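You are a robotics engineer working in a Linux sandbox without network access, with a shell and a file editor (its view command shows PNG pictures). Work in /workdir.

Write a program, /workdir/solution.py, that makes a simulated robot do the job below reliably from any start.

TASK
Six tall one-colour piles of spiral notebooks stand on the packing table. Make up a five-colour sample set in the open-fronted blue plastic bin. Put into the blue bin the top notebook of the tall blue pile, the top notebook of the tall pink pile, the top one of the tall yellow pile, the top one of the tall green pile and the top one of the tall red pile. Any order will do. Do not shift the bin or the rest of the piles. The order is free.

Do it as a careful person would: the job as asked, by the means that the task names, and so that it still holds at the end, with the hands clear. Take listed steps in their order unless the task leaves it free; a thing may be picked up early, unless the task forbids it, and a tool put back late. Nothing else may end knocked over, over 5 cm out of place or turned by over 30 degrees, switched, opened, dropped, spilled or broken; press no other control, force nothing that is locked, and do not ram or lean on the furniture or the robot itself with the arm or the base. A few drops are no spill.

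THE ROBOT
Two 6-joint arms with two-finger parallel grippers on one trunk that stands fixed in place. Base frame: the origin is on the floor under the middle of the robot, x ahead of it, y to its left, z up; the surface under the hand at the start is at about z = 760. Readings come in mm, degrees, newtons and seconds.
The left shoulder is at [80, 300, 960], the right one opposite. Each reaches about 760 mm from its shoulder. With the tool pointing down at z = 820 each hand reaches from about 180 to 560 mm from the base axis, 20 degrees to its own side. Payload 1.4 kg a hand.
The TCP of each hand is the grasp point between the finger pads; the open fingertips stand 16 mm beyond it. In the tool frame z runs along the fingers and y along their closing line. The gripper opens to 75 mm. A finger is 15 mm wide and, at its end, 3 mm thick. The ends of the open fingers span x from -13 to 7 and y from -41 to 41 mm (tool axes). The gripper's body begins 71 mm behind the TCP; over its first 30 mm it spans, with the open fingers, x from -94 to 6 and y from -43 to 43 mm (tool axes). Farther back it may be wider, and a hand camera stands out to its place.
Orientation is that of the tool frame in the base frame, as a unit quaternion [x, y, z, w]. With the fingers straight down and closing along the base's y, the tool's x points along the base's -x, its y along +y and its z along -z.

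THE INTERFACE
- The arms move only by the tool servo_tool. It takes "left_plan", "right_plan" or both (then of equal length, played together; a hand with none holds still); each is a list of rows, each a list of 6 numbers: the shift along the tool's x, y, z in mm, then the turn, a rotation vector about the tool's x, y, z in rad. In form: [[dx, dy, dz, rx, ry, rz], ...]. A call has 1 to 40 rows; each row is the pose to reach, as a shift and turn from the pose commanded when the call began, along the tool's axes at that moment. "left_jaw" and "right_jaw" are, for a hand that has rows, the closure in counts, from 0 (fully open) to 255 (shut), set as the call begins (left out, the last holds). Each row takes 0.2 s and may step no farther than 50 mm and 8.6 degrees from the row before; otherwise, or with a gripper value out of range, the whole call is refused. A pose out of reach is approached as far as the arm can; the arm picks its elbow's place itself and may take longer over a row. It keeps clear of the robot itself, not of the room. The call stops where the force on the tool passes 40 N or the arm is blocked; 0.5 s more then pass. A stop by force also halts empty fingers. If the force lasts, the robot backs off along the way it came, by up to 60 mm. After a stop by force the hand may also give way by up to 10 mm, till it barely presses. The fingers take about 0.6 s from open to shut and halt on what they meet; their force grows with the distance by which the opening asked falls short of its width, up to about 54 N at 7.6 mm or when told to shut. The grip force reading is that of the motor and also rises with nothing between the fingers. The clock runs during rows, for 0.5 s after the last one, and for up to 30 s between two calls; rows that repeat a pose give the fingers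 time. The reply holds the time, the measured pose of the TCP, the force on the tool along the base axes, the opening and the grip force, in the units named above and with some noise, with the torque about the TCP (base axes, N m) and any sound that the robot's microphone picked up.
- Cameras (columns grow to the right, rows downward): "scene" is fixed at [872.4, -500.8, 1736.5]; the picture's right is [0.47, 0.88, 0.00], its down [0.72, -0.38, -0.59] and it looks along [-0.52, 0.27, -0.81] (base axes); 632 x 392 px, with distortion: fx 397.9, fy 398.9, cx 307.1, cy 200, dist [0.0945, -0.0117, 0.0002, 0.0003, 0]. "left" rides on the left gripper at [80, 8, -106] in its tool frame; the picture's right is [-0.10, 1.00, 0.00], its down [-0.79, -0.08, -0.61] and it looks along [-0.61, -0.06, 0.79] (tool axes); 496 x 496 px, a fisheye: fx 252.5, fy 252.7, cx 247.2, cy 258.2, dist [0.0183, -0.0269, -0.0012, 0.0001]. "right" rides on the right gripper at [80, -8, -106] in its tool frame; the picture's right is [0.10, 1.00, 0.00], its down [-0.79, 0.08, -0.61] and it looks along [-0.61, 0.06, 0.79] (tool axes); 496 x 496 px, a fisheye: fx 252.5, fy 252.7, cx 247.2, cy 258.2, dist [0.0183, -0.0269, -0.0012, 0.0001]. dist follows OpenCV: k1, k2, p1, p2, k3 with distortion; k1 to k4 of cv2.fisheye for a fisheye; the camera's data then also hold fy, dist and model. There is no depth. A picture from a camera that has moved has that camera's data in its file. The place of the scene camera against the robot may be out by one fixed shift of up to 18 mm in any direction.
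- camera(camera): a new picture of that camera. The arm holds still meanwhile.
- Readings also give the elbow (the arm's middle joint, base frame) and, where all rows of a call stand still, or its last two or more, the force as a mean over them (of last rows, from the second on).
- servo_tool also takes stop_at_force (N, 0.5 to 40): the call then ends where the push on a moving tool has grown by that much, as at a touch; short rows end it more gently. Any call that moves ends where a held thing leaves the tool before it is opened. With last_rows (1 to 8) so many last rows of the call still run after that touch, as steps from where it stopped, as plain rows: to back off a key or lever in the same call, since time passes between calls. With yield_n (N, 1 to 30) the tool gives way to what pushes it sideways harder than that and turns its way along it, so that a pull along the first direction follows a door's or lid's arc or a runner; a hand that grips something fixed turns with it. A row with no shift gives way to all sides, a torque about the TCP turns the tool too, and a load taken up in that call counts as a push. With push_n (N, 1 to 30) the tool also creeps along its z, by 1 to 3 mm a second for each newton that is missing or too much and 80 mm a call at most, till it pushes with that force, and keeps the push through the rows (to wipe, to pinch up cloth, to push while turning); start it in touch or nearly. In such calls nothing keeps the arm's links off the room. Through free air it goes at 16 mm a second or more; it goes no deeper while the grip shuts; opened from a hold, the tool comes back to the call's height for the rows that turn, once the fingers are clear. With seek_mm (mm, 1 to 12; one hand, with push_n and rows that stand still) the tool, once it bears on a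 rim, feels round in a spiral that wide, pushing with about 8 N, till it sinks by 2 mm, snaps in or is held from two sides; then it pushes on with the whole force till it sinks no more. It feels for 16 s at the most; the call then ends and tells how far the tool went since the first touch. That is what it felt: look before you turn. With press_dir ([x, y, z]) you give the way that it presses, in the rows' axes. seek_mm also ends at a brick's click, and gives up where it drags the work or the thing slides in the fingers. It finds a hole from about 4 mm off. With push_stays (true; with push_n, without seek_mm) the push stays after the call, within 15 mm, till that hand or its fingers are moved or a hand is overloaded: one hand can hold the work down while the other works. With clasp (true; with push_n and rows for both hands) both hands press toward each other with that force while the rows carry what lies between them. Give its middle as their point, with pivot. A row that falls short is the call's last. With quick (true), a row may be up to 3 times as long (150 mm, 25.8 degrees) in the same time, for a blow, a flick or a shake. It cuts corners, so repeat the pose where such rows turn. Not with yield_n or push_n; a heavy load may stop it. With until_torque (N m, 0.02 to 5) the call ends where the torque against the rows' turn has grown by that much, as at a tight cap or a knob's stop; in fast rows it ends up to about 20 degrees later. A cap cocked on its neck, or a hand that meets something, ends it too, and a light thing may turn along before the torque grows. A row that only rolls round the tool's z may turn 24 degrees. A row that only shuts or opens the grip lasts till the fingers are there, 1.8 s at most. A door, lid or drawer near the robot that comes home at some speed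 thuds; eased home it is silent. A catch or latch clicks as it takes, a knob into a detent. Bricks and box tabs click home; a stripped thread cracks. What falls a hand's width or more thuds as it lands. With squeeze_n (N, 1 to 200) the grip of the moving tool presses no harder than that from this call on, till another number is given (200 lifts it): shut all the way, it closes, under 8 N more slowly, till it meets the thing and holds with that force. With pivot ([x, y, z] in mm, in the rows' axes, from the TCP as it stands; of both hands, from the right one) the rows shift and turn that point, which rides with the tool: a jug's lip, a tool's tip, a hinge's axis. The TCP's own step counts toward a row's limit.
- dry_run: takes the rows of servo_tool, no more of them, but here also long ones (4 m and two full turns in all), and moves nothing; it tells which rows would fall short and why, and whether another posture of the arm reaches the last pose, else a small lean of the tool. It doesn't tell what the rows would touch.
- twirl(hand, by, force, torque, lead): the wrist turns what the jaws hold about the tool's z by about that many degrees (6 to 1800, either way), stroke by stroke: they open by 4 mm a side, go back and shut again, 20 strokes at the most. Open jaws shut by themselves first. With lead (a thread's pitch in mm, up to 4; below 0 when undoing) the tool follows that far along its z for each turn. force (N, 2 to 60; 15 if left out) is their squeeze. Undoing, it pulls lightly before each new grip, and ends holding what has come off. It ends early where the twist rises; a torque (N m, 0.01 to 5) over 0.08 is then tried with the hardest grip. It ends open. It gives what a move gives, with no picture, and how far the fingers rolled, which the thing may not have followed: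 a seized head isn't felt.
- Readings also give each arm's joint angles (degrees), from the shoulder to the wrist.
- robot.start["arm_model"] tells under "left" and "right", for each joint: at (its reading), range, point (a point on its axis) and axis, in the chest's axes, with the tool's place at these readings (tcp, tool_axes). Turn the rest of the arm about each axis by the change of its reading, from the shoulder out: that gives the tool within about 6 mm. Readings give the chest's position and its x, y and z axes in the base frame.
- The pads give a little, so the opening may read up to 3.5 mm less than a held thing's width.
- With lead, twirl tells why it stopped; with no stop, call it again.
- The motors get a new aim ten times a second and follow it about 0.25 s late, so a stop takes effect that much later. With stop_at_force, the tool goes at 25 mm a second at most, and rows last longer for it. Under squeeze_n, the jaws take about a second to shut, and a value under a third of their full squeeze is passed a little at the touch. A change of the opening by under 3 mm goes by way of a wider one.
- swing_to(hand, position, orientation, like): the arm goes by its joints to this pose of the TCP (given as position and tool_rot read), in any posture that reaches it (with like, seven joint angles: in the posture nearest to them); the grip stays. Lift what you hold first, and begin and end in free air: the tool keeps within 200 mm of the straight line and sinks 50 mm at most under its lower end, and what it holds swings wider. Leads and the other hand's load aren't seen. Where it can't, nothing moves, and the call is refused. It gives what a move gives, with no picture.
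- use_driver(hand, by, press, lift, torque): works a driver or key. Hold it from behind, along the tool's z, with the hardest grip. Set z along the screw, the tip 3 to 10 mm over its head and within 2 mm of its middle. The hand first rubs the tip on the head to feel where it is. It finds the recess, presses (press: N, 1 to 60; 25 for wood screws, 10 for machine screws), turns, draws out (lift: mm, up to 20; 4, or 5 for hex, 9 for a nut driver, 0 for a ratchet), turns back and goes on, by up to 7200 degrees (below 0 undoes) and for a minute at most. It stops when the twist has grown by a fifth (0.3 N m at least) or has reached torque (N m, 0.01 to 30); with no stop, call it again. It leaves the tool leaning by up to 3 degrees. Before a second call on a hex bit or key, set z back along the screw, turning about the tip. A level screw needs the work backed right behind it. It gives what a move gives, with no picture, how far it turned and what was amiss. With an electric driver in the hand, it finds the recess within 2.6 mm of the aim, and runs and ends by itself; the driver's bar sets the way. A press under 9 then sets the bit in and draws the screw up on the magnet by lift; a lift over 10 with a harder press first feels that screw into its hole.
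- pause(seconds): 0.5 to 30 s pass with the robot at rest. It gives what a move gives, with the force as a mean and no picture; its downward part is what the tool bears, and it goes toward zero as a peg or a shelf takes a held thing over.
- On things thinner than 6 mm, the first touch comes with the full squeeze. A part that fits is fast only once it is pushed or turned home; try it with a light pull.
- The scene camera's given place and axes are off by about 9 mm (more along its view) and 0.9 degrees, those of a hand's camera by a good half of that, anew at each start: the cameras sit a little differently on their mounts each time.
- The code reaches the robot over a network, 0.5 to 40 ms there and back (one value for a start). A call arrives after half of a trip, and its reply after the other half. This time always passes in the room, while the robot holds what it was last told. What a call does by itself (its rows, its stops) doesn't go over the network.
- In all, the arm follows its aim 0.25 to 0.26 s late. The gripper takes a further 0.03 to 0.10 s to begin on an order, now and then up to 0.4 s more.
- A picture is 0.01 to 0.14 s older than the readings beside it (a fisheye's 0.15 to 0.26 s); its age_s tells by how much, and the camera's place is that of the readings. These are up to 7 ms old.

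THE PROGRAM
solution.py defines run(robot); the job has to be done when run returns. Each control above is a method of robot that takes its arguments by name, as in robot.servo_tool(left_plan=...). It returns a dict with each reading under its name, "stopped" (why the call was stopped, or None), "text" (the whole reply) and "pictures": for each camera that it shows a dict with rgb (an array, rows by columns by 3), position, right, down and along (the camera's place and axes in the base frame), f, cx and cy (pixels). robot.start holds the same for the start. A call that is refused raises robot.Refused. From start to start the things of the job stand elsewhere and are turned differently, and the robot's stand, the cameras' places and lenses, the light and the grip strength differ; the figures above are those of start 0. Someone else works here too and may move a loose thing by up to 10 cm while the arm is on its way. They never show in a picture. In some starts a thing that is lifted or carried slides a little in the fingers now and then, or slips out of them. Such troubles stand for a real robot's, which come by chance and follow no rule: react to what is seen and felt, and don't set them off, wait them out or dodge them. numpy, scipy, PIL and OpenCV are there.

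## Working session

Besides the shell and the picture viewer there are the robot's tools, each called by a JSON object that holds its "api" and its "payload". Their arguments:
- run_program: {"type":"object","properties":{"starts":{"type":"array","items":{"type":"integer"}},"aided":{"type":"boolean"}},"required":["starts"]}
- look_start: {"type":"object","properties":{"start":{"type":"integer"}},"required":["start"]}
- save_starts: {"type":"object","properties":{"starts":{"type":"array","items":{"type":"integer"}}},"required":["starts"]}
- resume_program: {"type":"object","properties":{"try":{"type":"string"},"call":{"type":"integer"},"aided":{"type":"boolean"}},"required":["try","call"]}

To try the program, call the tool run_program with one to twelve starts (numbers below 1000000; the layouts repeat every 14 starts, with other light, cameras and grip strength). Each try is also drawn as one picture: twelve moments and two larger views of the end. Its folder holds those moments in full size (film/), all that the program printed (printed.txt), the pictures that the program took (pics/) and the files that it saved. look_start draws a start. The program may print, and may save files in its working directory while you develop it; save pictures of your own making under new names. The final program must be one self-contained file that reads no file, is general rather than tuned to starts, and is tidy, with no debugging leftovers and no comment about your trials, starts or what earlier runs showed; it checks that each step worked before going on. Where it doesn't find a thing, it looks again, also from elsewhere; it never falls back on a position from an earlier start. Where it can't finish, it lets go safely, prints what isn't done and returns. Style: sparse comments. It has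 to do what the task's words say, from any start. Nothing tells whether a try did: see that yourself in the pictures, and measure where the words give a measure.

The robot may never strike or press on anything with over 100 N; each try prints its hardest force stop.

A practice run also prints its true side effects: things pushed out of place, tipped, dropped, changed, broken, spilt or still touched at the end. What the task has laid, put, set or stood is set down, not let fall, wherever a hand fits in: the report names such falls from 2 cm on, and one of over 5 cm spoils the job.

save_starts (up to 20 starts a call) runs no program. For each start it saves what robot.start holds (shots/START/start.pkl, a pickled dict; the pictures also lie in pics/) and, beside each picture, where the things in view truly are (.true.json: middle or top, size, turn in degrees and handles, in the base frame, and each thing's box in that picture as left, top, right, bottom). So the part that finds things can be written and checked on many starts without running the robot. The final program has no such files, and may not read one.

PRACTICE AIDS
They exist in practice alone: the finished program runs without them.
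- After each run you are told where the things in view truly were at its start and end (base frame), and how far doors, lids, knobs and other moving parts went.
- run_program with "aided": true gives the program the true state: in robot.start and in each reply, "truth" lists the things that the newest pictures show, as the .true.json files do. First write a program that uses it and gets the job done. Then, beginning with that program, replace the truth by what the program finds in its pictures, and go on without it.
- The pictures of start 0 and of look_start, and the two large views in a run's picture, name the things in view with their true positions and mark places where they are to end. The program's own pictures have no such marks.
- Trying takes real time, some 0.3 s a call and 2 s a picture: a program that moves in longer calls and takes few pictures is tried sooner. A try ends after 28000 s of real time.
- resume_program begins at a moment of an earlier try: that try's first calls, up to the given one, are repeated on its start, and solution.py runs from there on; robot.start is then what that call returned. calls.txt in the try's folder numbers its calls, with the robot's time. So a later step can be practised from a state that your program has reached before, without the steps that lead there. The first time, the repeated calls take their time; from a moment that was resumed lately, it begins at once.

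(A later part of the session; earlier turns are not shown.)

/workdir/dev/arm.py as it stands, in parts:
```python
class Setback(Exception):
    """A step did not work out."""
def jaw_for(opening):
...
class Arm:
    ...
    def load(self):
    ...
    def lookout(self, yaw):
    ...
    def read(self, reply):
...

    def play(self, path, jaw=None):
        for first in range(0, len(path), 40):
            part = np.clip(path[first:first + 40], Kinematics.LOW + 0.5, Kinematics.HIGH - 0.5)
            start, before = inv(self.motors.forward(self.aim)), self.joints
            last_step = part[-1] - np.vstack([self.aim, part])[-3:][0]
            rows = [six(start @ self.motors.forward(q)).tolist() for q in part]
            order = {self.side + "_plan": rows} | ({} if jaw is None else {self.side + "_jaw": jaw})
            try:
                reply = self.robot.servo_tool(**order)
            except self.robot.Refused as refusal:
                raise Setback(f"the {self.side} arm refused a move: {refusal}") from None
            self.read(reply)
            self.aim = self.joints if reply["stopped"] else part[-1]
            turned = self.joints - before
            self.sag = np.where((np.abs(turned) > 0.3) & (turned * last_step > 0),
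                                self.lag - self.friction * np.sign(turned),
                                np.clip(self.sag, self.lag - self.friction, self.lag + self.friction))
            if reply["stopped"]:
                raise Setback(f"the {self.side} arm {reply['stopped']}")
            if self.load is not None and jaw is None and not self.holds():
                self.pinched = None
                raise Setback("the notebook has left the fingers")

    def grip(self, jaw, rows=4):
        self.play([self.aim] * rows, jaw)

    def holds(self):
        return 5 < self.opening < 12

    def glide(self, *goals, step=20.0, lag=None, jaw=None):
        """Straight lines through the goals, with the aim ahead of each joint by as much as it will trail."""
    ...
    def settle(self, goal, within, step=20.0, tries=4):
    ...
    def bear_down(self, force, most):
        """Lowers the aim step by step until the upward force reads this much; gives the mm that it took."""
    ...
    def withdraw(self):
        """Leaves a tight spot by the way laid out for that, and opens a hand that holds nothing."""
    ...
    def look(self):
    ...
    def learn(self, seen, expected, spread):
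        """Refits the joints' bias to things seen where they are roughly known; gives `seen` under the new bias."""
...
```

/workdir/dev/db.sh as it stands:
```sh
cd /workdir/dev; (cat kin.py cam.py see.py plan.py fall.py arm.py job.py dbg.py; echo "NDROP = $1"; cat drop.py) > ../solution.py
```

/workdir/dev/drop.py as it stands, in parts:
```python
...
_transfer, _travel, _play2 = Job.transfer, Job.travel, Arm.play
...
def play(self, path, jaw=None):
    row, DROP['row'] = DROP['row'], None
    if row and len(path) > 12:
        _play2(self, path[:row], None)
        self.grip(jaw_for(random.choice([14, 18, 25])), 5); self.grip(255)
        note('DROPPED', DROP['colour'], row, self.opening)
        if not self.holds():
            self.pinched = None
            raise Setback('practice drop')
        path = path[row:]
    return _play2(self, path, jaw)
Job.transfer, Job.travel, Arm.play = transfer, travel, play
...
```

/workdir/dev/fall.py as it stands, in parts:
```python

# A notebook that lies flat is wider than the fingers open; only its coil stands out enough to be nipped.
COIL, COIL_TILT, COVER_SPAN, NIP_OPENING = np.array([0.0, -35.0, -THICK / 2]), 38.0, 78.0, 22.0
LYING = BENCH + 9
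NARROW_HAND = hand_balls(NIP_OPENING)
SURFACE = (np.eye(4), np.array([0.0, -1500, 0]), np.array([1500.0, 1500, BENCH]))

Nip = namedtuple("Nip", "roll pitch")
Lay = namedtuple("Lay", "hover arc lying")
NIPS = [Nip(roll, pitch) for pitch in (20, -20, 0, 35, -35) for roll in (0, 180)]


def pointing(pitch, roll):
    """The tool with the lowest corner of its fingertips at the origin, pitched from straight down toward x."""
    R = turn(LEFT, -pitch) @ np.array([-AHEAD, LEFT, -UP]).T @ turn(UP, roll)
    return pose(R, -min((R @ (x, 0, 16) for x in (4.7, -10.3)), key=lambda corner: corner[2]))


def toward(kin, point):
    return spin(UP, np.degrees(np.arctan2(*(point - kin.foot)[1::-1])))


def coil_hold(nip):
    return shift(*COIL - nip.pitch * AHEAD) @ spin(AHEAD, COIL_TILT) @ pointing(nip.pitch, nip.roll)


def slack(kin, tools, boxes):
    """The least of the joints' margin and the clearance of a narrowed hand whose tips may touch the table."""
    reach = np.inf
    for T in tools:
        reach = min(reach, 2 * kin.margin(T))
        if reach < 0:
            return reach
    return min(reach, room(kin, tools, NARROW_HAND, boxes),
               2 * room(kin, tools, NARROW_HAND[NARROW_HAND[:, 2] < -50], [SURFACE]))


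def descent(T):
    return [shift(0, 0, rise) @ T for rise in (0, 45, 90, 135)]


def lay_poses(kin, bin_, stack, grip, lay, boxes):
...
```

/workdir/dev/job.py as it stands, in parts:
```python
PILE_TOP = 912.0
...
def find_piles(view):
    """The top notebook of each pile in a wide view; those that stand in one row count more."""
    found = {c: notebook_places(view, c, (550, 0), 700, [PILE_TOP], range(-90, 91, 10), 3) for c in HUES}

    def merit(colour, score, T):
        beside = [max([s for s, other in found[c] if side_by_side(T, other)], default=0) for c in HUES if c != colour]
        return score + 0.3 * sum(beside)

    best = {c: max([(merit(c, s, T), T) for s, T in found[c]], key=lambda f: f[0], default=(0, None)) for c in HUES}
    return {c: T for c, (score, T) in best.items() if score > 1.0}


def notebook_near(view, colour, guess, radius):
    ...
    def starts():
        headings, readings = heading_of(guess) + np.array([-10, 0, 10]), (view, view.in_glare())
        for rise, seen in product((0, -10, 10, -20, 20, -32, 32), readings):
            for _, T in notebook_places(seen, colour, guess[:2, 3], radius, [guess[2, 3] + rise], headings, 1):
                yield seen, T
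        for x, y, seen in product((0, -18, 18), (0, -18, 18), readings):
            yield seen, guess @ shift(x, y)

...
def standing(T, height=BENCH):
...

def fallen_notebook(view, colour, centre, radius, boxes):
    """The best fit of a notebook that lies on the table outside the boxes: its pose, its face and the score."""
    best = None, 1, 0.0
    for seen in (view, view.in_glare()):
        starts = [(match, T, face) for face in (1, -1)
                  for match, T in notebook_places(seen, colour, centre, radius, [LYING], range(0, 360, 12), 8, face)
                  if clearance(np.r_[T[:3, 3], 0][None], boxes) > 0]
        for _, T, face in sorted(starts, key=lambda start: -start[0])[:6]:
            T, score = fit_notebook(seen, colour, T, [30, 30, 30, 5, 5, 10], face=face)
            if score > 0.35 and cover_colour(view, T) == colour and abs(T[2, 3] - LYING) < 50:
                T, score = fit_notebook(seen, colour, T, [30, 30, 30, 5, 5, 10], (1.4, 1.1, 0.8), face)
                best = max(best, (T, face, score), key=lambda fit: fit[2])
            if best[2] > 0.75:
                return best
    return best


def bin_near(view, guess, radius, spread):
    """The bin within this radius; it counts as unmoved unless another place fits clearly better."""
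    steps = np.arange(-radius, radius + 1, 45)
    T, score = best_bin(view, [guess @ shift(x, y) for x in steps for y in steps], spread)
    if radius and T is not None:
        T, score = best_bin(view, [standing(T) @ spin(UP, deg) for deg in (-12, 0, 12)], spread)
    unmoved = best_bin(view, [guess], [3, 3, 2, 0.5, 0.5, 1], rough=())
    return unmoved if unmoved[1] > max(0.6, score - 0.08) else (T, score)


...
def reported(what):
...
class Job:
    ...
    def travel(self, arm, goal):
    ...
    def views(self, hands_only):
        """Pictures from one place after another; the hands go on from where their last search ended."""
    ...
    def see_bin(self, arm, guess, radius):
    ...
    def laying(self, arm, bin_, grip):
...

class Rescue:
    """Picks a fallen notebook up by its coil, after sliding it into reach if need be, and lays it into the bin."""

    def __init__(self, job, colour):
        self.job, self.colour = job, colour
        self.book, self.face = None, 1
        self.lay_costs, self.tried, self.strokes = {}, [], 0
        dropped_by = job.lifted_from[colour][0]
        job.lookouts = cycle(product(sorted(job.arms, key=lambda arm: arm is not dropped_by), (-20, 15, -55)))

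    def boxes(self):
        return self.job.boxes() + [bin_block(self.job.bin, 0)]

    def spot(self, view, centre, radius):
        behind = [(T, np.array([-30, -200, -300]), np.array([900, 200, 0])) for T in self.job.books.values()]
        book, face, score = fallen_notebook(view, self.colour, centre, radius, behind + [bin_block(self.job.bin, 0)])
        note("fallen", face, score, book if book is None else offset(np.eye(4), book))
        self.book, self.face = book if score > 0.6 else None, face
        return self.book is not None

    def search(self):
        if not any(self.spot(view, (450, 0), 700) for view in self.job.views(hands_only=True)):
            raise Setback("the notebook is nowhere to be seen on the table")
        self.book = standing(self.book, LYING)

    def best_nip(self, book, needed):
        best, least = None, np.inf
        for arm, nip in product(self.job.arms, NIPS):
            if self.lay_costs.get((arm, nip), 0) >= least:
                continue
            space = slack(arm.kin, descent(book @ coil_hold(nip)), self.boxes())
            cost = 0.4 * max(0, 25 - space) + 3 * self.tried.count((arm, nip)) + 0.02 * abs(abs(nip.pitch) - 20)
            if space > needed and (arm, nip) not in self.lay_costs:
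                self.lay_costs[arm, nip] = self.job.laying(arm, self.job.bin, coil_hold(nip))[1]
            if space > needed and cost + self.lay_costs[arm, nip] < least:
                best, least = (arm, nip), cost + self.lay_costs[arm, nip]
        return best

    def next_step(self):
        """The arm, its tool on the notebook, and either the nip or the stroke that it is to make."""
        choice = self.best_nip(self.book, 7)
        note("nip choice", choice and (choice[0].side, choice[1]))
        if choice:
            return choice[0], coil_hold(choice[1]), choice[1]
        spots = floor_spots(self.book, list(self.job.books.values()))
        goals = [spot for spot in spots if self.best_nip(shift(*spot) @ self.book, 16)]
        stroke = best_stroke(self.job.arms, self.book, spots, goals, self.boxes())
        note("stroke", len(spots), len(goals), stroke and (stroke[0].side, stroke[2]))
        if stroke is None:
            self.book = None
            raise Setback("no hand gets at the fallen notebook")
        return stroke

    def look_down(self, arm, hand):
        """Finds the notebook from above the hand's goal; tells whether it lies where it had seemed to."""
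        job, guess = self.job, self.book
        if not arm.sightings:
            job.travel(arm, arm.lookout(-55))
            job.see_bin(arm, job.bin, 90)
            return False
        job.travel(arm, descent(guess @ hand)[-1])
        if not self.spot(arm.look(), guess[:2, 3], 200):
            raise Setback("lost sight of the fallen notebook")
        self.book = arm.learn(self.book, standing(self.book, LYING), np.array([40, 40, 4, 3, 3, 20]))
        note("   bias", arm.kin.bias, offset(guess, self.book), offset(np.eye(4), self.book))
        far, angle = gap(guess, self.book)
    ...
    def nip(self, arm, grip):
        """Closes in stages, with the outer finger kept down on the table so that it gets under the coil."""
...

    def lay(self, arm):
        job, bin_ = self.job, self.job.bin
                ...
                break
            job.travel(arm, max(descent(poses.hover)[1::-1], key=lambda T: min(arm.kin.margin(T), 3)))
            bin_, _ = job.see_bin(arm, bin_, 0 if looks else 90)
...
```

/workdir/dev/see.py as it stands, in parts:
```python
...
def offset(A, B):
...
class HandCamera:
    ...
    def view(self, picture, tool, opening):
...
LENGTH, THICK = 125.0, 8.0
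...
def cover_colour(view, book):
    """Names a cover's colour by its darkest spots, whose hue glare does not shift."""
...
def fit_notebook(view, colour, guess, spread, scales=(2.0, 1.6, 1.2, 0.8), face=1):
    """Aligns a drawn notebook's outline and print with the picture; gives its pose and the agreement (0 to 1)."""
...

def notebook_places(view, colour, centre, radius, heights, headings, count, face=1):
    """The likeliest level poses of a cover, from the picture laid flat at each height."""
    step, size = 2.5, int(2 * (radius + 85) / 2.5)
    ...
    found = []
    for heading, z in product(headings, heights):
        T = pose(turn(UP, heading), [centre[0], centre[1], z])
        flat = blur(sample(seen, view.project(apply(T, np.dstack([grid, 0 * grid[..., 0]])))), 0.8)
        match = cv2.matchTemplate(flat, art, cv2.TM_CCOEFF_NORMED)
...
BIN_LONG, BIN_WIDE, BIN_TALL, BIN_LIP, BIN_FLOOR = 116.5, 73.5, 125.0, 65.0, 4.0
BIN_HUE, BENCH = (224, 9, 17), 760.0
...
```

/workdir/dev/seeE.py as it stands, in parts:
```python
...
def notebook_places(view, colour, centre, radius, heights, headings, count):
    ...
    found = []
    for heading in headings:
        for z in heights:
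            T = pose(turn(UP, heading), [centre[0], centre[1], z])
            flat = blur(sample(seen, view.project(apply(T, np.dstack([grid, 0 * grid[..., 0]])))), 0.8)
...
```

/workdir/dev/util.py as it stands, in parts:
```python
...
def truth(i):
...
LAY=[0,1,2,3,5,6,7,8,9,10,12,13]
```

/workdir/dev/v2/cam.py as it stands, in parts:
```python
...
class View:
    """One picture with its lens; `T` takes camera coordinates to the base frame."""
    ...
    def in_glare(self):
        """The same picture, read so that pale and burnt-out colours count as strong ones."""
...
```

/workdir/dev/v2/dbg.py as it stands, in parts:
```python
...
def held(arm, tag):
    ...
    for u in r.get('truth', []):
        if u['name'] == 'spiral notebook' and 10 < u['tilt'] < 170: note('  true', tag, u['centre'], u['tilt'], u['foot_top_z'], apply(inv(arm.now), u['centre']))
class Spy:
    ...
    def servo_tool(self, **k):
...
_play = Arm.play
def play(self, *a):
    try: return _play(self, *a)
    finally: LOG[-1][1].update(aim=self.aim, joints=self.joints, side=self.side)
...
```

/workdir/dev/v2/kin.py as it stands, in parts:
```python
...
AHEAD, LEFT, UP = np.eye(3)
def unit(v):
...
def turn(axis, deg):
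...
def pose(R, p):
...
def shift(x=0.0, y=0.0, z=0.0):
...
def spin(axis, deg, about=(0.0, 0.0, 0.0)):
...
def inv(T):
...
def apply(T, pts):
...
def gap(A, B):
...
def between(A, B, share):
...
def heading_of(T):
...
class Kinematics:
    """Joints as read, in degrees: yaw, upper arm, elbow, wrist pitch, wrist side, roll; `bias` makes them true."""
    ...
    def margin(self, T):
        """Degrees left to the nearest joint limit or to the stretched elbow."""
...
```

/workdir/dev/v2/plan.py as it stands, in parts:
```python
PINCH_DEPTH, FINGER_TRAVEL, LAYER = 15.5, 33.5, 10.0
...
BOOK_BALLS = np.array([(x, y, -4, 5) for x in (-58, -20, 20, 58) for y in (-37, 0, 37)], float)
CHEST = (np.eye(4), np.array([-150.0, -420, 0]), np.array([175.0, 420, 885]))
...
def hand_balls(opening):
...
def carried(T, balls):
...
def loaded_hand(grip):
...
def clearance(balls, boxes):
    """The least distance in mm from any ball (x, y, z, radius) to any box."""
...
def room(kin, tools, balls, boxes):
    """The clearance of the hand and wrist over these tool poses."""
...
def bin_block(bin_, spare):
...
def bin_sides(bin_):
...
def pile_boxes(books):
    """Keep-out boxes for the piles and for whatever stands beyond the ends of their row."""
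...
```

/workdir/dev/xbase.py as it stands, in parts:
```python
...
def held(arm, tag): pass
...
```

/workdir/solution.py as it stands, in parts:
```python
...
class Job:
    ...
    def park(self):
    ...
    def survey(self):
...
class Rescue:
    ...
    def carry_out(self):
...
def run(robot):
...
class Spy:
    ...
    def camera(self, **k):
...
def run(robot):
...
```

{"api": "resume_program", "payload": {"try": "032_start157", "call": 240, "aided": true}}

```text
start 157: the program ran to its end; ended at 1098 s after 550 calls; force stops 0; side effects: none; picture: runs/039_start157/film.png
truly, at the start (base frame, mm): spiral notebook middle [715.0, -75.0, 906.0], turned 90.0 degrees; parts bin middle [399.0, 61.0, 822.0], turned -113.0 degrees; spiral notebook middle [720.0, 28.0, 906.0], turned 90.0 degrees; spiral notebook middle [715.0, 142.0, 896.0], turned 90.0 degrees; spiral notebook middle [719.0, 372.0, 924.0], turned 90.0 degrees; spiral notebook middle [714.0, 262.0, 916.0], turned 90.0 degrees; far ear of the mailer box flap middle [572.0, -299.0, 826.0], turned to 0.0 degrees (shut 95.0, open 0.0); mailer box flap middle [681.0, -295.0, 826.0], turned to 0.1 degrees (shut 100.0, open 0.0); wrapped exercise book pack middle [696.0, -382.0, 854.0], turned -68.0 degrees; exercise book middle [688.0, -407.0, 832.0], turned -70.0 degrees; notebook cover middle [714.0, 267.0, 919.0], turned to -0.0 degrees (shut 0.0, open 185.0); notebook cover middle [719.0, 376.0, 928.0], turned to -0.0 degrees (shut 0.0, open 185.0); spiral notebook middle [732.0, 278.0, 896.0], turned -90.0 degrees; notebook cover middle [732.0, 273.0, 900.0], turned to -0.0 degrees (shut 0.0, open 185.0); stiff spiral notebook middle [733.0, 277.0, 878.0], turned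 -88.0 degrees; mailer box lid middle [696.0, -451.0, 826.0], turned to -0.0 degrees (shut 0.0, open 170.0)
truly, at the end (base frame, mm): parts bin middle [399.0, 61.0, 822.0], turned -113.0 degrees; spiral notebook middle [436.0, 58.0, 789.0], turned 64.0 degrees; spiral notebook middle [361.0, 390.0, 765.0], turned 127.0 degrees; spiral notebook middle [448.0, 65.0, 798.0], turned 61.0 degrees; notebook cover middle [358.0, 394.0, 761.0], turned to -0.0 degrees (shut 0.0, open 185.0); notebook cover middle [450.0, 70.0, 802.0], turned to -0.0 degrees (shut 0.0, open 185.0); notebook cover middle [438.0, 62.0, 793.0], turned to -0.0 degrees (shut 0.0, open 185.0); far ear of the mailer box flap middle [572.0, -299.0, 826.0], turned to 0.0 degrees (shut 95.0, open 0.0); stiff spiral notebook middle [734.0, 278.0, 878.0], turned -88.0 degrees; stiff spiral notebook middle [736.0, 278.0, 861.0], turned -90.0 degrees; spiral notebook middle [732.0, 279.0, 896.0], turned -90.0 degrees; stiff spiral notebook middle [739.0, 276.0, 826.0], turned -91.0 degrees; stiff spiral notebook middle [742.0, 370.0, 826.0], turned 87.0 degrees; stiff spiral notebook middle [740.0, 277.0, 843.0], turned -92.0 degrees; stiff spiral notebook middle [738.0, 260.0, 818.0], turned 87.0 degrees; stiff spiral notebook middle [741.0, 276.0, 808.0], turned -91.0 degrees
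truly, parts that move: far ear of the mailer box flap turns from 95 (shut) to 0 (open) degrees: 0 at the start, 0 to 0 on the way, 0 at the end; mailer box flap turns from 100 (shut) to 0 (open) degrees: 0.1 at the start, 0.1 to 0.1 on the way, 0.1 at the end; notebook cover turns from 0 (shut) to 185 (open) degrees: -0 at the start, -0 to -0 on the way, -0 at the end; notebook cover turns from 0 (shut) to 185 (open) degrees: -0 at the start, -0 to -0 on the way, -0 at the end; notebook cover turns from 0 (shut) to 185 (open) degrees: -0 at the start, -0 to -0 on the way, -0 at the end; mailer box lid turns from 0 (shut) to 170 (open) degrees: -0 at the start, -0 to -0 on the way, -0 at the end; notebook cover turns from 0 (shut) to 185 (open) degrees: -0 at the start, -0 to -0 on the way, -0 at the end; notebook cover turns from 0 (shut) to 185 (open) degrees: -0 at the start, -0 to -0 on the way, -0 at the end
(38, 20, 6, 200) 0.90 16 5N; 14 5N; 12 5N; [-0.  -3.7] gap 10.7 (51N) 10.3 10.3 10.1 | [173]
(38, 20, 6, 12) 0.89 20 4N; 18 4N; 16 5N; [0.4 0.1] gap 11.8 (12N) 11.5 11.5 11.5 | [176]
lift: the left arm stopped in row 17 (left hand): the held thing left the tool; the commanded pose is now the measured one
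(38, 20, 6, 25) 0.89 18 5N; 16 5N; 14 5N; [ 0.8 -1.5] gap 11.1 (22N) 11.1 11.1 | [179]
(38, 35, 6, 200) 0.92 20 6N; 20 4N; 20 3N; [ 0.  -1.4] gap 10.3 (52N) 9.7 9.7 9.7 | [173]
(38, 35, 6, 12) 0.93 20 5N; 16 6N; 16 5N; [ 0.5 -1.6] gap 11.1 (16N) 10.7 10.7 10.7 | [168]
lift: the left arm stopped in row 4 (left hand): the held thing left the tool; the commanded pose is now the measured one
(38, 35, 6, 25) 0.93 28 4N; 28 3N; 20 3N; [-1.6 -0.5] gap 10.3 (27N) | [179]
(34, 20, 6, 200) 0.89 16 5N; 12 6N; 12 6N; [-0.3 -2. ] gap 11.1 (52N) 10.7 10.7 9.9 | [165]
(34, 20, 6, 12) 0.88 20 8N; 16 9N; 14 8N; [ 0.8 -1.6] gap 12.6 (13N) 11.8 11.8 11.8 | [176]
(34, 20, 6, 25) 0.89 18 7N; 14 10N; 12 9N; [ 2.2 -2.7] gap 11.5 (22N) 11.3 11.3 11.1 | [175]
(34, 35, 6, 200) 0.92 22 4N; 20 5N; 20 4N; [-0.2 -1.1] gap 10.9 (52N) 10.9 10.9 10.9 | [178]
(34, 35, 6, 12) 0.92 22 6N; 20 7N; 18 6N; [ 0.6 -1.8] gap 11.5 (10N) 11.1 11.1 11.1 | [167]
(34, 35, 6, 25) 0.92 20 6N; 18 6N; 16 6N; [-1.3 -1.7] gap 11.3 (22N) 11.1 11.1 11.1 | [176]
(38, 20, 12, 200) 0.89 6 11N; 4 11N; 2 11N; [-0.8 -2.5] gap 10.5 (52N) 10.3 10.3 10.1 | [172]
(38, 20, 12, 12) 0.88 10 13N; 6 13N; 2 14N; [ 0.7 -3.5] gap 11.8 (11N) 11.5 11.5 11.5 | [173]
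(38, 20, 12, 25) 0.88 2 16N; 0 15N; 0 15N; [ 0.1 -4. ] gap 11.1 (22N) 10.7 10.7 10.7 | [171]
(38, 35, 12, 200) 0.92 10 13N; 8 14N; 4 13N; [ 1.2 -3.8] gap 10.5 (52N) 10.3 10.3 10.3 | [171]
(38, 35, 12, 12) 0.92 10 12N; 10 10N; 8 10N; [-0.1 -2.9] gap 11.5 (13N) 11.5 11.5 11.5 | [174]
(38, 35, 12, 25) 0.92 10 11N; 8 11N; 8 10N; [-0.1 -2.4] gap 10.9 (25N) 10.5 10.5 10.5 | [167]
```

```bash
cd /workdir/dev; python3 - <<'E'
s=open('arm.py').read()
s=s.replace("def play(self, path, jaw=None):","def play(self, path, jaw=None, **options):")
s=s.replace("self.robot.servo_tool(**order)","self.robot.servo_tool(**order, **options)")
s=s.replace('''    def grip(self, jaw, rows=4):
        self.play([self.aim] * rows, jaw)''','''    def grip(self, jaw, rows=4, **options):
        self.play([self.aim] * rows, jaw, **options)''')
s=s.replace("5 < self.opening < 12","5 < self.opening < 13.5")
open('arm.py','w').write(s)
s=open('dbg.py').read()
s=s.replace("def play(self, *a):\n    try: return _play(self, *a)","def play(self, *a, **k):\n    try: return _play(self, *a, **k)")
s=s.replace("10 < u['tilt'] < 170:","10 < u['tilt'] < 170 and np.linalg.norm(apply(inv(arm.now), u['centre'])) < 130:")
open('dbg.py','w').write(s)
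s=open('drop.py').read()
s=s.replace("def play(self, path, jaw=None):","def play(self, path, jaw=None, **k):").replace("return _play2(self, path, jaw)","return _play2(self, path, jaw, **k)")
open('drop.py','w').write(s)

open('fall.py','w').write('''

# A notebook that lies flat is wider than the fingers open; only its coil stands out enough to be nipped.
COIL, COIL_TILT, COVER_SPAN, LYING = np.array([0.0, -35.0, -THICK / 2]), 35.0, 78.0, BENCH + 9
NIP_OPENING, SPREAD_TIPS, JOINED_TIPS = 22, 56, 1
SURFACE = (np.eye(4), np.array([0.0, -1500, 0]), np.array([1500.0, 1500, BENCH]))

# hand: the tool in the frame of the notebook; goal: where to slide the notebook, or None for a nip.
Touch = namedtuple("Touch", "arm hand opening goal")
Lay = namedtuple("Lay", "hover arc lying")


def pointing(pitch, roll):
    """The tool with the lowest corner of its fingertips at the origin, pitched from straight down toward x."""
    R = turn(LEFT, -pitch) @ np.array([-AHEAD, LEFT, -UP]).T @ turn(UP, roll)
    return pose(R, -min((R @ (x, 0, 16) for x in (4.7, -10.3)), key=lambda corner: corner[2]))


NIPS = [shift(*COIL) @ spin(AHEAD, COIL_TILT) @ pointing(pitch, roll)
        for pitch in (20, -20, 0, 35, -35) for roll in (0, 180)]


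def descent(T):
    return [shift(0, 0, rise) @ T for rise in (0, 45, 90, 135)]


def slack(kin, tools, opening, boxes):
    """The least of the joints' margin and the clearance of a hand whose fingertips may touch the table."""
    reach = np.inf
    for T in tools:
        reach = min(reach, 2 * kin.margin(T))
        if reach < 0:
            return reach
    balls = hand_balls(opening)
    return min(reach, room(kin, tools, balls, boxes), 2 * room(kin, tools, balls[balls[:, 2] < -50], [SURFACE]))


def lay_poses(kin, bin_, stack, grip, lay, boxes):
    """Lowers the notebook page edge first, so that its cover hangs shut, and lays it over. Gives poses and a cost."""
    along, heading, aside, steep = lay
    level = BIN_FLOOR + LAYER * len(stack)
    middle = np.clip(stack[-1][0, 3] if stack else 0, -25, 25) + along
    edge = shift(middle, 0, level) @ spin(UP, heading) @ shift(0, aside)

    def over(deg):
        coil = bin_ @ edge @ spin(AHEAD, -deg) @ shift(0, -COVER_SPAN)
        return coil @ spin(AHEAD, max(0, deg - steep)) @ shift(*-COIL) @ grip

    def space(*tools):
        reach = min(map(kin.margin, tools))
        return reach if reach < 3 else min(2 * reach, room(kin, tools, loaded_hand(grip), boxes + bin_sides(bin_)))

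    hover, angles = shift(0, 0, BIN_TALL + 22 - level) @ over(90), [90, 80, 70, 60]
    least = space(hover, between(hover, over(90), 0.5), *map(over, angles))
    if least < 7:
        return None, np.inf
    while angles[-1] > 20 and space(over(angles[-1] - 10)) > 10:
        angles.append(angles[-1] - 10)
    cost = 0.002 * angles[-1] ** 2 + 0.5 * max(0, 16 - least) + 0.03 * (abs(along) + abs(aside - 35)) - 0.06 * steep
    return Lay(hover, [over(deg) for deg in angles], edge @ shift(0, -41, LAYER)), cost + 5


def best_lay(kin, bin_, stack, grip, boxes):
    lays = product((0, -20, 20), (0, 180, 10, -10, 170, 190), (35, 20, 5), (82, 70, 58))
    return min((lay_poses(kin, bin_, stack, grip, lay, boxes) for lay in lays), key=lambda plan: plan[1])


def floor_poses(book, piles):
    """Poses on the table in front of the piles, those nearest to the notebook first."""
    sides = [apply(inv(piles[0]), T[:3, 3])[1] for T in piles]
    spots = apply(piles[0], np.mgrid[-340:-119:36, min(sides) - 170:max(sides) + 260:45, 0:1].reshape(3, -1).T)
    poses = [pose(book[:3, :3] @ turn(UP, deg), [x, y, LYING]) for x, y, _ in spots for deg in range(-100, 101, 25)]
    return sorted(poses, key=lambda T: np.dot(gap(book, T), (1, 1.5)))


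def slides_free(book, goal, boxes):
    def room_at(*shares):
        return clearance(np.vstack([carried(between(book, goal, share), BOOK_BALLS) for share in shares]), boxes)

    return room_at(*np.linspace(0, 1, 12)) >= min(8, room_at(0) - 1)


def best_stroke(arms, book, goals, boxes):
    """Slides the notebook toward a goal: spread fingertips can turn it too, joined ones reach farther."""
    slants = [(pitch, 0, SPREAD_TIPS) for pitch in (5, 20, 33)] + list(product((30, 42, 54), (90, -90), [JOINED_TIPS]))
    hands = []
    for arm, x, yaw, (pitch, roll, opening) in product(arms, (0, -40, 40), range(-75, 76, 25), slants):
        facing = spin(UP, np.degrees(np.arctan2(*(book[:3, 3] - arm.kin.foot)[1::-1])) + yaw)
        tool = shift(*apply(book, (x * (opening == JOINED_TIPS), 3, 0))) @ facing @ pointing(pitch, roll)
        space = slack(arm.kin, descent(tool), opening, boxes) if x == 0 or opening == JOINED_TIPS else 0
        if space > 8:
            hands.append((0.05 * (abs(x) + abs(yaw) + pitch) - min(space, 30) - opening, arm, inv(book) @ tool, opening))
    hands.sort(key=lambda hand: hand[0])
    for goal in islice((goal for goal in goals if hands and slides_free(book, goal, boxes)), 25):
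        far = gap(book, goal)[0]
        for share, (_, arm, hand, opening) in product((1.05, 0.65, 0.4), hands):
            end = between(book, goal, share * min(1, 170 / (far + 1)))
            end = end if opening == SPREAD_TIPS else pose(book[:3, :3], end[:3, 3])
            tools = descent(end @ hand) + [between(book, end, part) @ hand for part in (0.25, 0.5, 0.75)]
            if np.dot(gap(book, end), (1, 1.5)) > 28 and slack(arm.kin, tools, opening, boxes) > 8:
                return Touch(arm, hand, opening, end)
    return None
''')
E
cat > t107.py <<'E'
__name__='x'; exec(open('t23.py').read())
import time
class A:
    def __init__(s,side): s.kin=Kinematics(side)
arms=[A('left'),A('right')]
rng=np.random.default_rng(int(sys.argv[1]))
tot={}
for lay in LAY[int(sys.argv[1])::2]:
    i=lay+42
    B,bin_=truth(i); boxes=pile_boxes(B.values())+[CHEST]; all_=boxes+[bin_block(bin_,0)]
    ok=[(a.kin,nip) for a in arms for nip in NIPS if best_lay(a.kin,bin_,[shift(35,0,10)]*4,nip,boxes)[0]]
    def ready(book,need): return any(slack(k,descent(book@nip),22,all_)>need for k,nip in ok)
    line='ok%d'%len(ok); t=time.time()
    for n in range(10):
        c=list(B)[n%5]
        while True:
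            h=rng.normal(0,25)+180*(rng.random()<0.2) if rng.random()<0.6 else rng.uniform(0,360)
            book=standing(B[c]@shift(-rng.uniform(80,250),rng.normal(0,50))@spin(UP,h),LYING)
            if clearance(carried(book,BOOK_BALLS),[(T,np.array([-45,-45,-300]),np.array([100,55,2])) for T in B.values()]+[bin_block(bin_,0),CHEST])>0: break
        res='loop'; b0=book
        for k in range(6):
            if ready(book,7): res=str(k); break
            d=best_stroke(arms,book,(g for g in floor_poses(book,list(B.values())) if ready(g,16)),all_)
            if d is None: res='no%d'%k; break
            book=between(book,d.goal,0.93)
        tot[res]=tot.get(res,0)+1
        line+=' '+res+('' if len(res)==1 else '(%s %.0f,%.0f,%.0f x%.0f)'%(c[0],*b0[:2,3],(h+180)%360-180,apply(inv(B[c]),b0[:3,3])[0]))
    print(i,'%.0fs'%(time.time()-t),line,flush=True)
print(tot)
E
(python3 t107.py 0 > ../tmp/a.txt & python3 t107.py 1 > ../tmp/b.txt; wait); cat ../tmp/a.txt ../tmp/b.txt
```

```text
42 14s ok12 1 1 1 no0(r 566,-111,-113 x-191) 0 1 1 1 no0(r 653,-99,180 x-137) 1
44 7s ok12 0 0 0 1 0 0 0 0 no0(r 674,-142,4 x-142) 1
47 6s ok9 2 4 no0(y 654,194,114 x-111) 0 2 0 2 1 1 1
49 5s ok4 1 0 1 2 1 1 1 0 no0(r 586,507,49 x-133) 1
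51 8s ok11 1 2 1 1 1 1 3 2 1 2
54 7s ok10 2 0 1 1 0 no0(b 521,-236,97 x-194) 1 1 1 0
{'1': 29, 'no0': 6, '0': 15, '2': 8, '4': 1, '3': 1}
43 3s ok11 1 1 0 0 0 1 1 1 0 1
45 11s ok13 0 2 1 2 1 1 no0(p 595,38,-28 x-125) 2 1 1
48 12s ok10 2 1 no0(y 564,111,22 x-151) 1 2 1 1 1 1 no0(g 579,234,78 x-135)
50 3s ok12 0 1 1 1 0 1 0 0 0 1
52 14s ok13 1 1 0 0 loop(g 599,-96,129 x-172) 2 1 3 loop(r 641,-153,81 x-108) 2
55 9s ok10 0 1 0 3 2 1 2 0 no0(r 703,-212,-81 x-121) 1
{'1': 28, '0': 15, '2': 9, 'no0': 4, 'loop': 2, '3': 2}
```

```bash
cd /workdir/dev; python3 - <<'E'
s=open('see.py').read()
s=s.replace('''def notebook_places(view, colour, centre, radius, heights, headings, count, face=1):
    """The likeliest level poses of a cover, from the picture laid flat at each height."""''','''def notebook_places(view, colour, plane, radius, headings, count, face=1):
    """The likeliest poses of a cover about the origin of a plane, from the picture laid flat on that plane."""''')
s=s.replace('''    for heading, z in product(headings, heights):
        T = pose(turn(UP, heading), [centre[0], centre[1], z])
''','''    for heading in headings:
        T = plane @ spin(UP, heading)
''')
open('see.py','w').write(s)

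s=open('fall.py').read()
s=s.replace('''def descent(T):
    return [shift(0, 0, rise) @ T for rise in (0, 45, 90, 135)]
''','''def tilt(book):
    return np.degrees(np.arccos(np.clip(book[2, 2], -1, 1)))


def facing(direction, yaw):
    return spin(UP, np.degrees(np.arctan2(direction[1], direction[0])) + yaw)


def standing_off(book, hand, distances=(0, 45, 90, 135)):
    return [shift(*distance * unit(book[:3, 2] + 0.4 * UP)) @ book @ hand for distance in distances]


def face_corners(book):
    return apply(book, [(x, y, 0) for x in (-62.5, 62.5) for y in (-38, 41)])


def top_edge(book):
    corners = face_corners(book)
    return np.average(corners, 0, np.exp((corners[:, 2] - BENCH) / 12))
''')
old=s[s.index("    for arm, x, yaw, (pitch, roll, opening) in product("):s.index("    hands.sort(")]
new='''    for arm, x, yaw, (pitch, roll, opening) in product(arms, (0, -40, 40), range(-75, 76, 25), slants):
        attitude = facing(book[:3, 3] - arm.kin.foot, yaw) @ pointing(pitch, roll)
        hand = inv(book) @ shift(*apply(book, (x, 3, 0))) @ attitude
        space = slack(arm.kin, standing_off(book, hand), opening, boxes) if x == 0 or opening == JOINED_TIPS else 0
        if space > 8:
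            hands.append((0.05 * (abs(x) + abs(yaw) + pitch) - min(space, 30) - opening, arm, hand, opening))
'''
s=s.replace(old,new).replace("descent(end @ hand)","standing_off(end, hand)")
s=s.replace("# hand: the tool in the frame of the notebook; goal: where to slide the notebook, or None for a nip.","# hand: the tool in the frame of the notebook; goal: the pose to slide the notebook to, if any.")
s+='''

def best_tug(arms, book, boxes):
    """Joined fingertips on the top edge of a notebook that leans on something."""
    best, most = None, 5
    for arm, yaw, pitch, roll in product(arms, (0, 20, -20), (54, 66, 42), (90, -90)):
        hand = inv(book) @ shift(*top_edge(book)) @ facing(-book[:3, 2], yaw) @ pointing(pitch, roll)
        on_edge, *clear = standing_off(book, hand)
        space = min(25, 2 * arm.kin.margin(on_edge), slack(arm.kin, clear, JOINED_TIPS, boxes)) - 0.1 * abs(yaw)
        if space > most:
            best, most = Touch(arm, hand, JOINED_TIPS, None), space
    return best


def toppling(book):
    """The shifts of a fingertip from just over a leaning notebook's top edge till that is past upright."""
    out, lean = unit(book[:3, 2] * [1, 1, 0]), np.radians(tilt(book))
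    length = min(LENGTH, (top_edge(book)[2] - BENCH) / np.sin(lean))
    return [shift(*6 * (UP - out) + length * ((np.cos(lean) - np.cos(a)) * out + (np.sin(a) - np.sin(lean)) * UP))
            for a in np.linspace(lean, np.radians(112), 6)]
'''
s=s.replace("NIP_OPENING, SPREAD_TIPS, JOINED_TIPS = 22, 56, 1","NIP_OPENING, SPREAD_TIPS, JOINED_TIPS, LEANING = 22, 56, 1, 30")
open('fall.py','w').write(s)

s=open('job.py').read()
s=s.replace("notebook_places(view, c, (550, 0), 700, [PILE_TOP], range(-90, 91, 10), 3)","notebook_places(view, c, shift(550, 0, PILE_TOP), 700, range(-90, 91, 10), 3)")
s=s.replace("notebook_places(seen, colour, guess[:2, 3], radius, [guess[2, 3] + rise], headings, 1)","notebook_places(seen, colour, shift(*guess[:3, 3] + rise * UP), radius, headings, 1)")
old=s[s.index('def fallen_notebook('):s.index('def bin_near(')]
new='''def fallen_notebook(view, colour, planes, boxes):
    """The best fit of a notebook that rests on the table outside the boxes: its pose, its face and the score."""
    def possible(T, doubt):
        return abs(face_corners(T)[:, 2].min() - LYING) < doubt and clearance(np.r_[T[:3, 3], 0][None], boxes) > 0

    best = None, 1, 0.0
    for seen, (plane, radius) in product((view, view.in_glare()), planes):
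        starts = [(match, T, face) for face in (1, -1)
                  for match, T in notebook_places(seen, colour, plane, radius, range(0, 360, 12), 8, face)
                  if possible(T, 60)]
        for _, T, face in sorted(starts, key=lambda start: -start[0])[:4]:
            T, score = fit_notebook(seen, colour, T, [30, 30, 30, 8, 8, 10], face=face)
            if score > 0.35 and cover_colour(view, T) == colour:
                T, score = fit_notebook(seen, colour, T, [30, 30, 30, 8, 8, 10], (1.4, 1.1, 0.8), face)
                best = max(best, (T, face, score * possible(T, 50)), key=lambda fit: fit[2])
            if best[2] > 0.75:
                return best
    return best


'''
s=s.replace(old,new)
old=s[s.index('class Rescue:'):s.index('    def lay(self, arm):')]
new='''class Rescue:
    """Gets a fallen notebook flat and into reach, picks it up by its coil and lays it into the bin."""

    def __init__(self, job, colour):
        self.job, self.colour = job, colour
        self.book, self.face = None, 1
        self.lay_costs, self.tried = {}, []
        dropped_by = job.lifted_from[colour][0]
        job.lookouts = cycle(product(sorted(job.arms, key=lambda arm: arm is not dropped_by), (-20, 15, -55)))

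    def boxes(self):
        return self.job.boxes() + [bin_block(self.job.bin, 0)]

    def spot(self, view, plane, radius):
        """Looks for the notebook on this plane, else leaning on the piles."""
        job = self.job
        foot = standing(job.books[self.colour])
        slopes = [(foot @ shift(-48) @ spin(UP, 0) @ shift(-62 * np.cos(np.radians(deg)), 0, 62 * np.sin(np.radians(deg)))
                   @ spin(LEFT, -deg), 220) for deg in (68, 52)]
        behind = [(T, np.array([-30, -200, -300]), np.array([900, 200, 0])) for T in job.books.values()]
        book, self.face, score = fallen_notebook(view, self.colour, [(plane, radius)] + slopes,
                                                 behind + [bin_block(job.bin, 0)])
        note("fallen", self.face, score, book is not None and (book[:3, 3], round(heading_of(book)), round(tilt(book))))
        self.book = book if score > 0.65 else None
        return self.book is not None

    def search(self):
        if not any(self.spot(view, shift(450, 0, LYING), 700) for view in self.job.views(hands_only=True)):
            raise Setback("the notebook is nowhere to be seen on the table")
        if tilt(self.book) < LEANING:
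            self.book = standing(self.book, LYING)

    def best_nip(self, book, needed):
        best, least = None, np.inf
        for key in product(self.job.arms, range(len(NIPS))):
            arm, grip = key[0], NIPS[key[1]]
            if self.lay_costs.get(key, 0) >= least:
                continue
            space = slack(arm.kin, standing_off(book, grip), NIP_OPENING, self.boxes())
            if space < needed:
                continue
            if key not in self.lay_costs:
                self.lay_costs[key] = self.job.laying(arm, self.job.bin, grip)[1]
            cost = self.lay_costs[key] + 0.4 * max(0, 25 - space) + 2 * sum(g is grip for g in self.tried)
            if cost < least:
                best, least = Touch(arm, grip, NIP_OPENING, None), cost
        return best

    def next_touch(self):
        arms, book, boxes = self.job.arms, self.book, self.boxes()
        if tilt(book) > LEANING:
            return best_tug(arms, book, boxes)
        flat = standing(book, LYING)
        goals = (T for T in floor_poses(flat, list(self.job.books.values())) if self.best_nip(T, 18))
        return self.best_nip(book, 7) or best_stroke(arms, flat, goals, boxes)

    def confirmed(self, touch):
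        """Finds the notebook from where the touch begins; tells whether it lies as it had seemed to."""
        job, arm, guess = self.job, touch.arm, self.book
        if not arm.sightings:
            job.travel(arm, arm.lookout(-55))
            job.see_bin(arm, job.bin, 90)
            return False
        job.travel(arm, standing_off(guess, touch.hand)[-1])
        if not self.spot(arm.look(), guess, 200):
            raise Setback("lost sight of the fallen notebook")
        if tilt(self.book) < LEANING:
            self.book = arm.learn(self.book, standing(self.book, LYING), np.array([40, 40, 4, 3, 3, 20]))
        note("   bias", arm.kin.bias, offset(guess, self.book), offset(np.eye(4), self.book))
        far, angle = gap(guess, self.book)
        return far < 18 and angle < 10

    def close_in(self, touch):
        """Brings the hand to 10 mm from where it is to touch the notebook, looking on the way."""
        arm, hand, opening, _ = touch
        arm.grip(jaw_for(max(opening, NIP_OPENING)), 3)
        arm.way_out = standing_off(self.book, hand)[-1:]
        for distance in (80, 35):
            arm.settle(*standing_off(self.book, hand, [distance]), 4)
            book, score = fit_notebook(arm.look(), self.colour, self.book, [10, 10, 10, 3, 3, 4], face=self.face)
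            note("close", score, offset(self.book, book))
            if score < 0.62:
                raise Setback("lost sight of the fallen notebook")
            self.book = book
        arm.glide(*standing_off(self.book, hand, [14]), step=10, jaw=jaw_for(opening))
        arm.settle(*standing_off(self.book, hand, [10]), 1, step=5)

    def rub(self, arm, tools):
        """Presses down from the first of these poses and follows the others as much lower."""
        arm.settle(tools[0], 1.5, step=5)
        lag, sag = arm.lag, arm.sag
        sunk = arm.bear_down(arm.borne + 5, 20)
        arm.sag = sag
        note("pressed", sunk, arm.borne, (arm.now - tools[0])[:3, 3])
        with reported("sliding"):
            arm.glide(*[shift(0, 0, -sunk) @ T for T in tools], step=10, lag=lag)
        note("rubbed", arm.borne, (arm.now - tools[-1])[:3, 3])
        arm.sag, arm.way_out = sag, [shift(0, 0, rise) @ arm.now for rise in (30, 70)]

    def nip(self, arm, grip):
        """Closes in stages, with the outer finger kept on the table; a hard squeeze would pop the coil out."""
        on_coil = self.book @ grip
        self.tried.append(grip)
        sag, force, leeway = arm.sag, arm.borne + 8, 36
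        for opening in (18, 14, 0):
            leeway -= arm.bear_down(force, leeway)
            note("   ", leeway, force, arm.borne, (inv(self.book) @ arm.now - grip)[:3, 3])
            arm.grip(jaw_for(opening), 3 if opening else 6, squeeze_n=12)
        arm.sag = sag
        arm.glide(shift(0, 0, 12) @ on_coil, step=8)
        note("gap", arm.opening)
        if not arm.holds():
            raise Setback("the fingers missed the coil")
        arm.way_in = list(map(arm.kin.inverse, standing_off(self.book, grip, (135, 90, 45, 45, 25, 80, 135))))
        arm.pinched, arm.swivel, self.book = grip, 0, None
        arm.withdraw()
        held(arm, "nipped")

    def pick_up(self):
        for _ in range(14):
            if self.book is None:
                self.search()
            touch = self.next_touch()
            note("touch", touch and (touch.arm.side, touch.opening, touch.hand[:3, 2], touch.goal is not None and offset(self.book, touch.goal)))
            if touch is None:
                self.book = None
                raise Setback("no hand gets at the fallen notebook")
            if not self.confirmed(touch):
                continue
            self.close_in(touch)
            if touch.opening == NIP_OPENING:
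                self.nip(touch.arm, touch.hand)
                return touch.arm
            if touch.goal is None:
                self.rub(touch.arm, [T @ self.book @ touch.hand for T in toppling(self.book)])
            else:
                over = shift(0, 0, 10) @ self.book @ touch.hand
                self.rub(touch.arm, [over, touch.goal @ inv(standing(self.book, LYING)) @ over])
            self.book = touch.goal
        raise Setback("the fallen notebook does not come into reach")

'''
s=s.replace(old,new)
s=s.replace("job.travel(arm, max(descent(poses.hover)[1::-1], key=lambda T: min(arm.kin.margin(T), 3)))","job.travel(arm, max(shift(0, 0, 45) @ poses.hover, poses.hover, key=lambda T: min(arm.kin.margin(T), 3)))")
s=s.replace('''        foot = standing(job.books[self.colour])
        slopes = [(foot @ shift(-48) @ spin(UP, 0) @ shift(-62 * np.cos(np.radians(deg)), 0, 62 * np.sin(np.radians(deg)))
                   @ spin(LEFT, -deg), 220) for deg in (68, 52)]
''','''        slopes = [(standing(job.books[self.colour]) @ shift(x, 0, z) @ spin(LEFT, -deg), 220)
                  for x, z, deg in ((-71, 58, 68), (-86, 49, 52))]
''')
open('job.py','w').write(s)
E
cat > t108.py <<'E'
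__name__='x'; exec(open('t23.py').read())
import time
def note(*a): pass
B,bin_=truth(43)
L=pickle.load(open('../runs/038_start1/log.pkl','rb'))
class J: pass
for n,(k,r) in enumerate(L):
    if k!='look': t=r['t']; continue
    if t<685: continue
    for cam,p in r['pictures'].items():
        v=View(p); t0=time.time()
        rows, columns = np.indices(v.free.shape); v.free[np.hypot(columns - v.c[0], rows - v.c[1]) > 1.07 * v.f[0]] = 0
        R=Rescue.__new__(Rescue); R.job=J(); R.job.books=B; R.job.bin=bin_; R.colour='pink'
        ok=R.spot(v,shift(450,0,LYING),700)
        print(n,cam,v.T[:3,3],ok and (R.face,R.book[:3,3],round(tilt(R.book)),top_edge(R.book)),'%.0fs'%(time.time()-t0),flush=True)
        if ok and n%3==0:
            class A:
                def __init__(s,side): s.kin=Kinematics(side); s.side=side
            u=best_tug([A('left'),A('right')],R.book,pile_boxes(B.values())+[CHEST,bin_block(bin_,0)]); print('   ',u and (u.arm.side,(R.book@u.hand)[:3,2:].T.ravel()))
E
python3 t108.py 2>&1 | tail -30; grep -n "677\.\|68[0-9]\.\|69[0-9]\." ../runs/038_start1/calls.txt | head
```

```text
418 right [ 225.5 -252.2 1154.7] (-1, array([631.6, -57.9, 807.6]), 49, array([660.5, -20.6, 861.7])) 3s
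420 right [ 588.1 -158.5 1015.8] (-1, array([654.7, -57.3, 820.5]), 68, array([677.7, -55.7, 878.6])) 4s
    ('right', array([  0.9,   0. ,  -0.4, 663. , -51.5, 885.1]))
422 right [ 232.1 -353.2 1150.9] (-1, array([637.4, -43.4, 823.9]), 59, array([657.1,  -9.4, 886.1])) 3s
424 right [ 167.  -168.1 1156. ] (-1, array([634.8, -77.8, 805.2]), 51, array([669.2, -54.8, 855.8])) 3s
426 right [ 587.4 -152.8 1013.8] (-1, array([656.2, -60.2, 820.5]), 68, array([679.2, -58.7, 878.6])) 4s
    ('left', array([  0.9,   0. ,  -0.4, 664.5, -54.4, 885.1]))
429 left [ 221.7  249.8 1155.4] (-1, array([662.2, -40.9, 834.3]), 72, array([680.8, -36. , 894.1])) 3s
    ('right', array([  0.8,   0.1,  -0.6, 667.6, -32.2, 903.5]))
432 right [475.9 -77.6 977. ] (-1, array([640.8, -38.8, 820.1]), 67, array([665.3, -34.3, 877.6])) 6s
    ('right', array([  0.9,   0.1,  -0.4, 650.4, -30.5, 884.1]))
435 left [ 223.6  351.2 1152.5] (-1, array([657. , -23.4, 812.8]), 73, array([674.6, -17.5, 873. ])) 3s
    ('right', array([  0.9,   0.1,  -0.4, 660.4, -23.2, 879.5]))
438 right [461.5 -49.8 976.7] (-1, array([640.9, -38. , 816.2]), 67, array([665.3, -33. , 873.7])) 5s
    ('right', array([  0.9,   0.1,  -0.4, 650.4, -29.3, 880.2]))
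441 left [ 162.9  165.6 1155.3] (-1, array([655.6, -54.3, 850.1]), 72, array([674.7, -51.6, 909.5])) 3s
    ('right', array([  0.8,   0.1,  -0.6, 662.1, -57.2, 918.9]))
444 right [ 222.6 -253.3 1155.1] (-1, array([633.9, -57.4, 805.5]), 50, array([662. , -20.8, 860.2])) 3s
    ('right', array([  0.5,   0.7,  -0.4, 649.5, -29.7, 866.7]))
446 right [ 590.8 -157.4 1014.2] (-1, array([655.2, -56.9, 820.7]), 68, array([678.2, -55.3, 878.7])) 4s
448 right [ 233.4 -354.5 1152. ] (-1, array([639.2, -42.4, 822.9]), 59, array([658.4,  -9. , 885.6])) 3s
450 right [ 164.2 -168.7 1155.8] (-1, array([638.2, -77.3, 803.1]), 52, array([673.3, -57. , 853.3])) 2s
    ('right', array([  0.9,   0.3,  -0.4, 657.9, -57.8, 859.8]))
452 right [ 590.5 -154.6 1009.6] (-1, array([656.4, -60. , 820.7]), 68, array([679.4, -58.5, 878.7])) 3s
412:412 677.9 s servo_tool
414:414 684.1 s servo_tool
415:415 684.1 s camera
416:416 691.2 s servo_tool
417:417 694.5 s servo_tool
418:418 694.5 s camera
```

```bash
cd /workdir/dev; cat > xr.py <<'E'
# usage: python3 xr.py start colour[,colour] stack arm
import sys,subprocess
a=sys.argv[1:]; __name__='x'; exec(open('t23.py').read())
B,_=truth(int(a[0])%14+42)
subprocess.run('sh db.sh 0',shell=True)
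open('../solution.py','a').write('''
def _run(spy):
    spy.start = dict(spy.start)
    if 'left' not in spy.start.get('pictures', {}) or 'right' not in spy.start['pictures']:
        spy.start['pictures'] = {c: spy.camera(camera=c)['pictures'][c] for c in ('left', 'right')}
    job = Job(spy); job.survey()
    job.books = {c: np.array(T) for c, T in %r.items()}
    job.stack = [shift(20, 0, 10)] * %s
    for colour in %r:
        job.lifted_from[colour] = (job.arms[%s],)
        with reported(colour): Rescue(job, colour).carry_out()
    job.park(); print(job.done)
'''%({c:T.round(3).tolist() for c,T in B.items()},a[2],a[1].split(','),a[3]))
E
python3 xr.py 1 pink 4 1; tail -3 ../runs/038_start1/calls.txt;  tail -3 ../runs/038_start2/calls.txt; tail -2 ../runs/026_start160/calls.txt;  tail -2 ../runs/026_start159/calls.txt
```

```text
451 825.6 s servo_tool
452 825.6 s camera
453 833.2 s servo_tool
255 479.5 s servo_tool
256 479.5 s camera
257 487.7 s servo_tool
135 249.3 s servo_tool
136 256.1 s servo_tool
144 258.0 s servo_tool
145 265.1 s servo_tool
```

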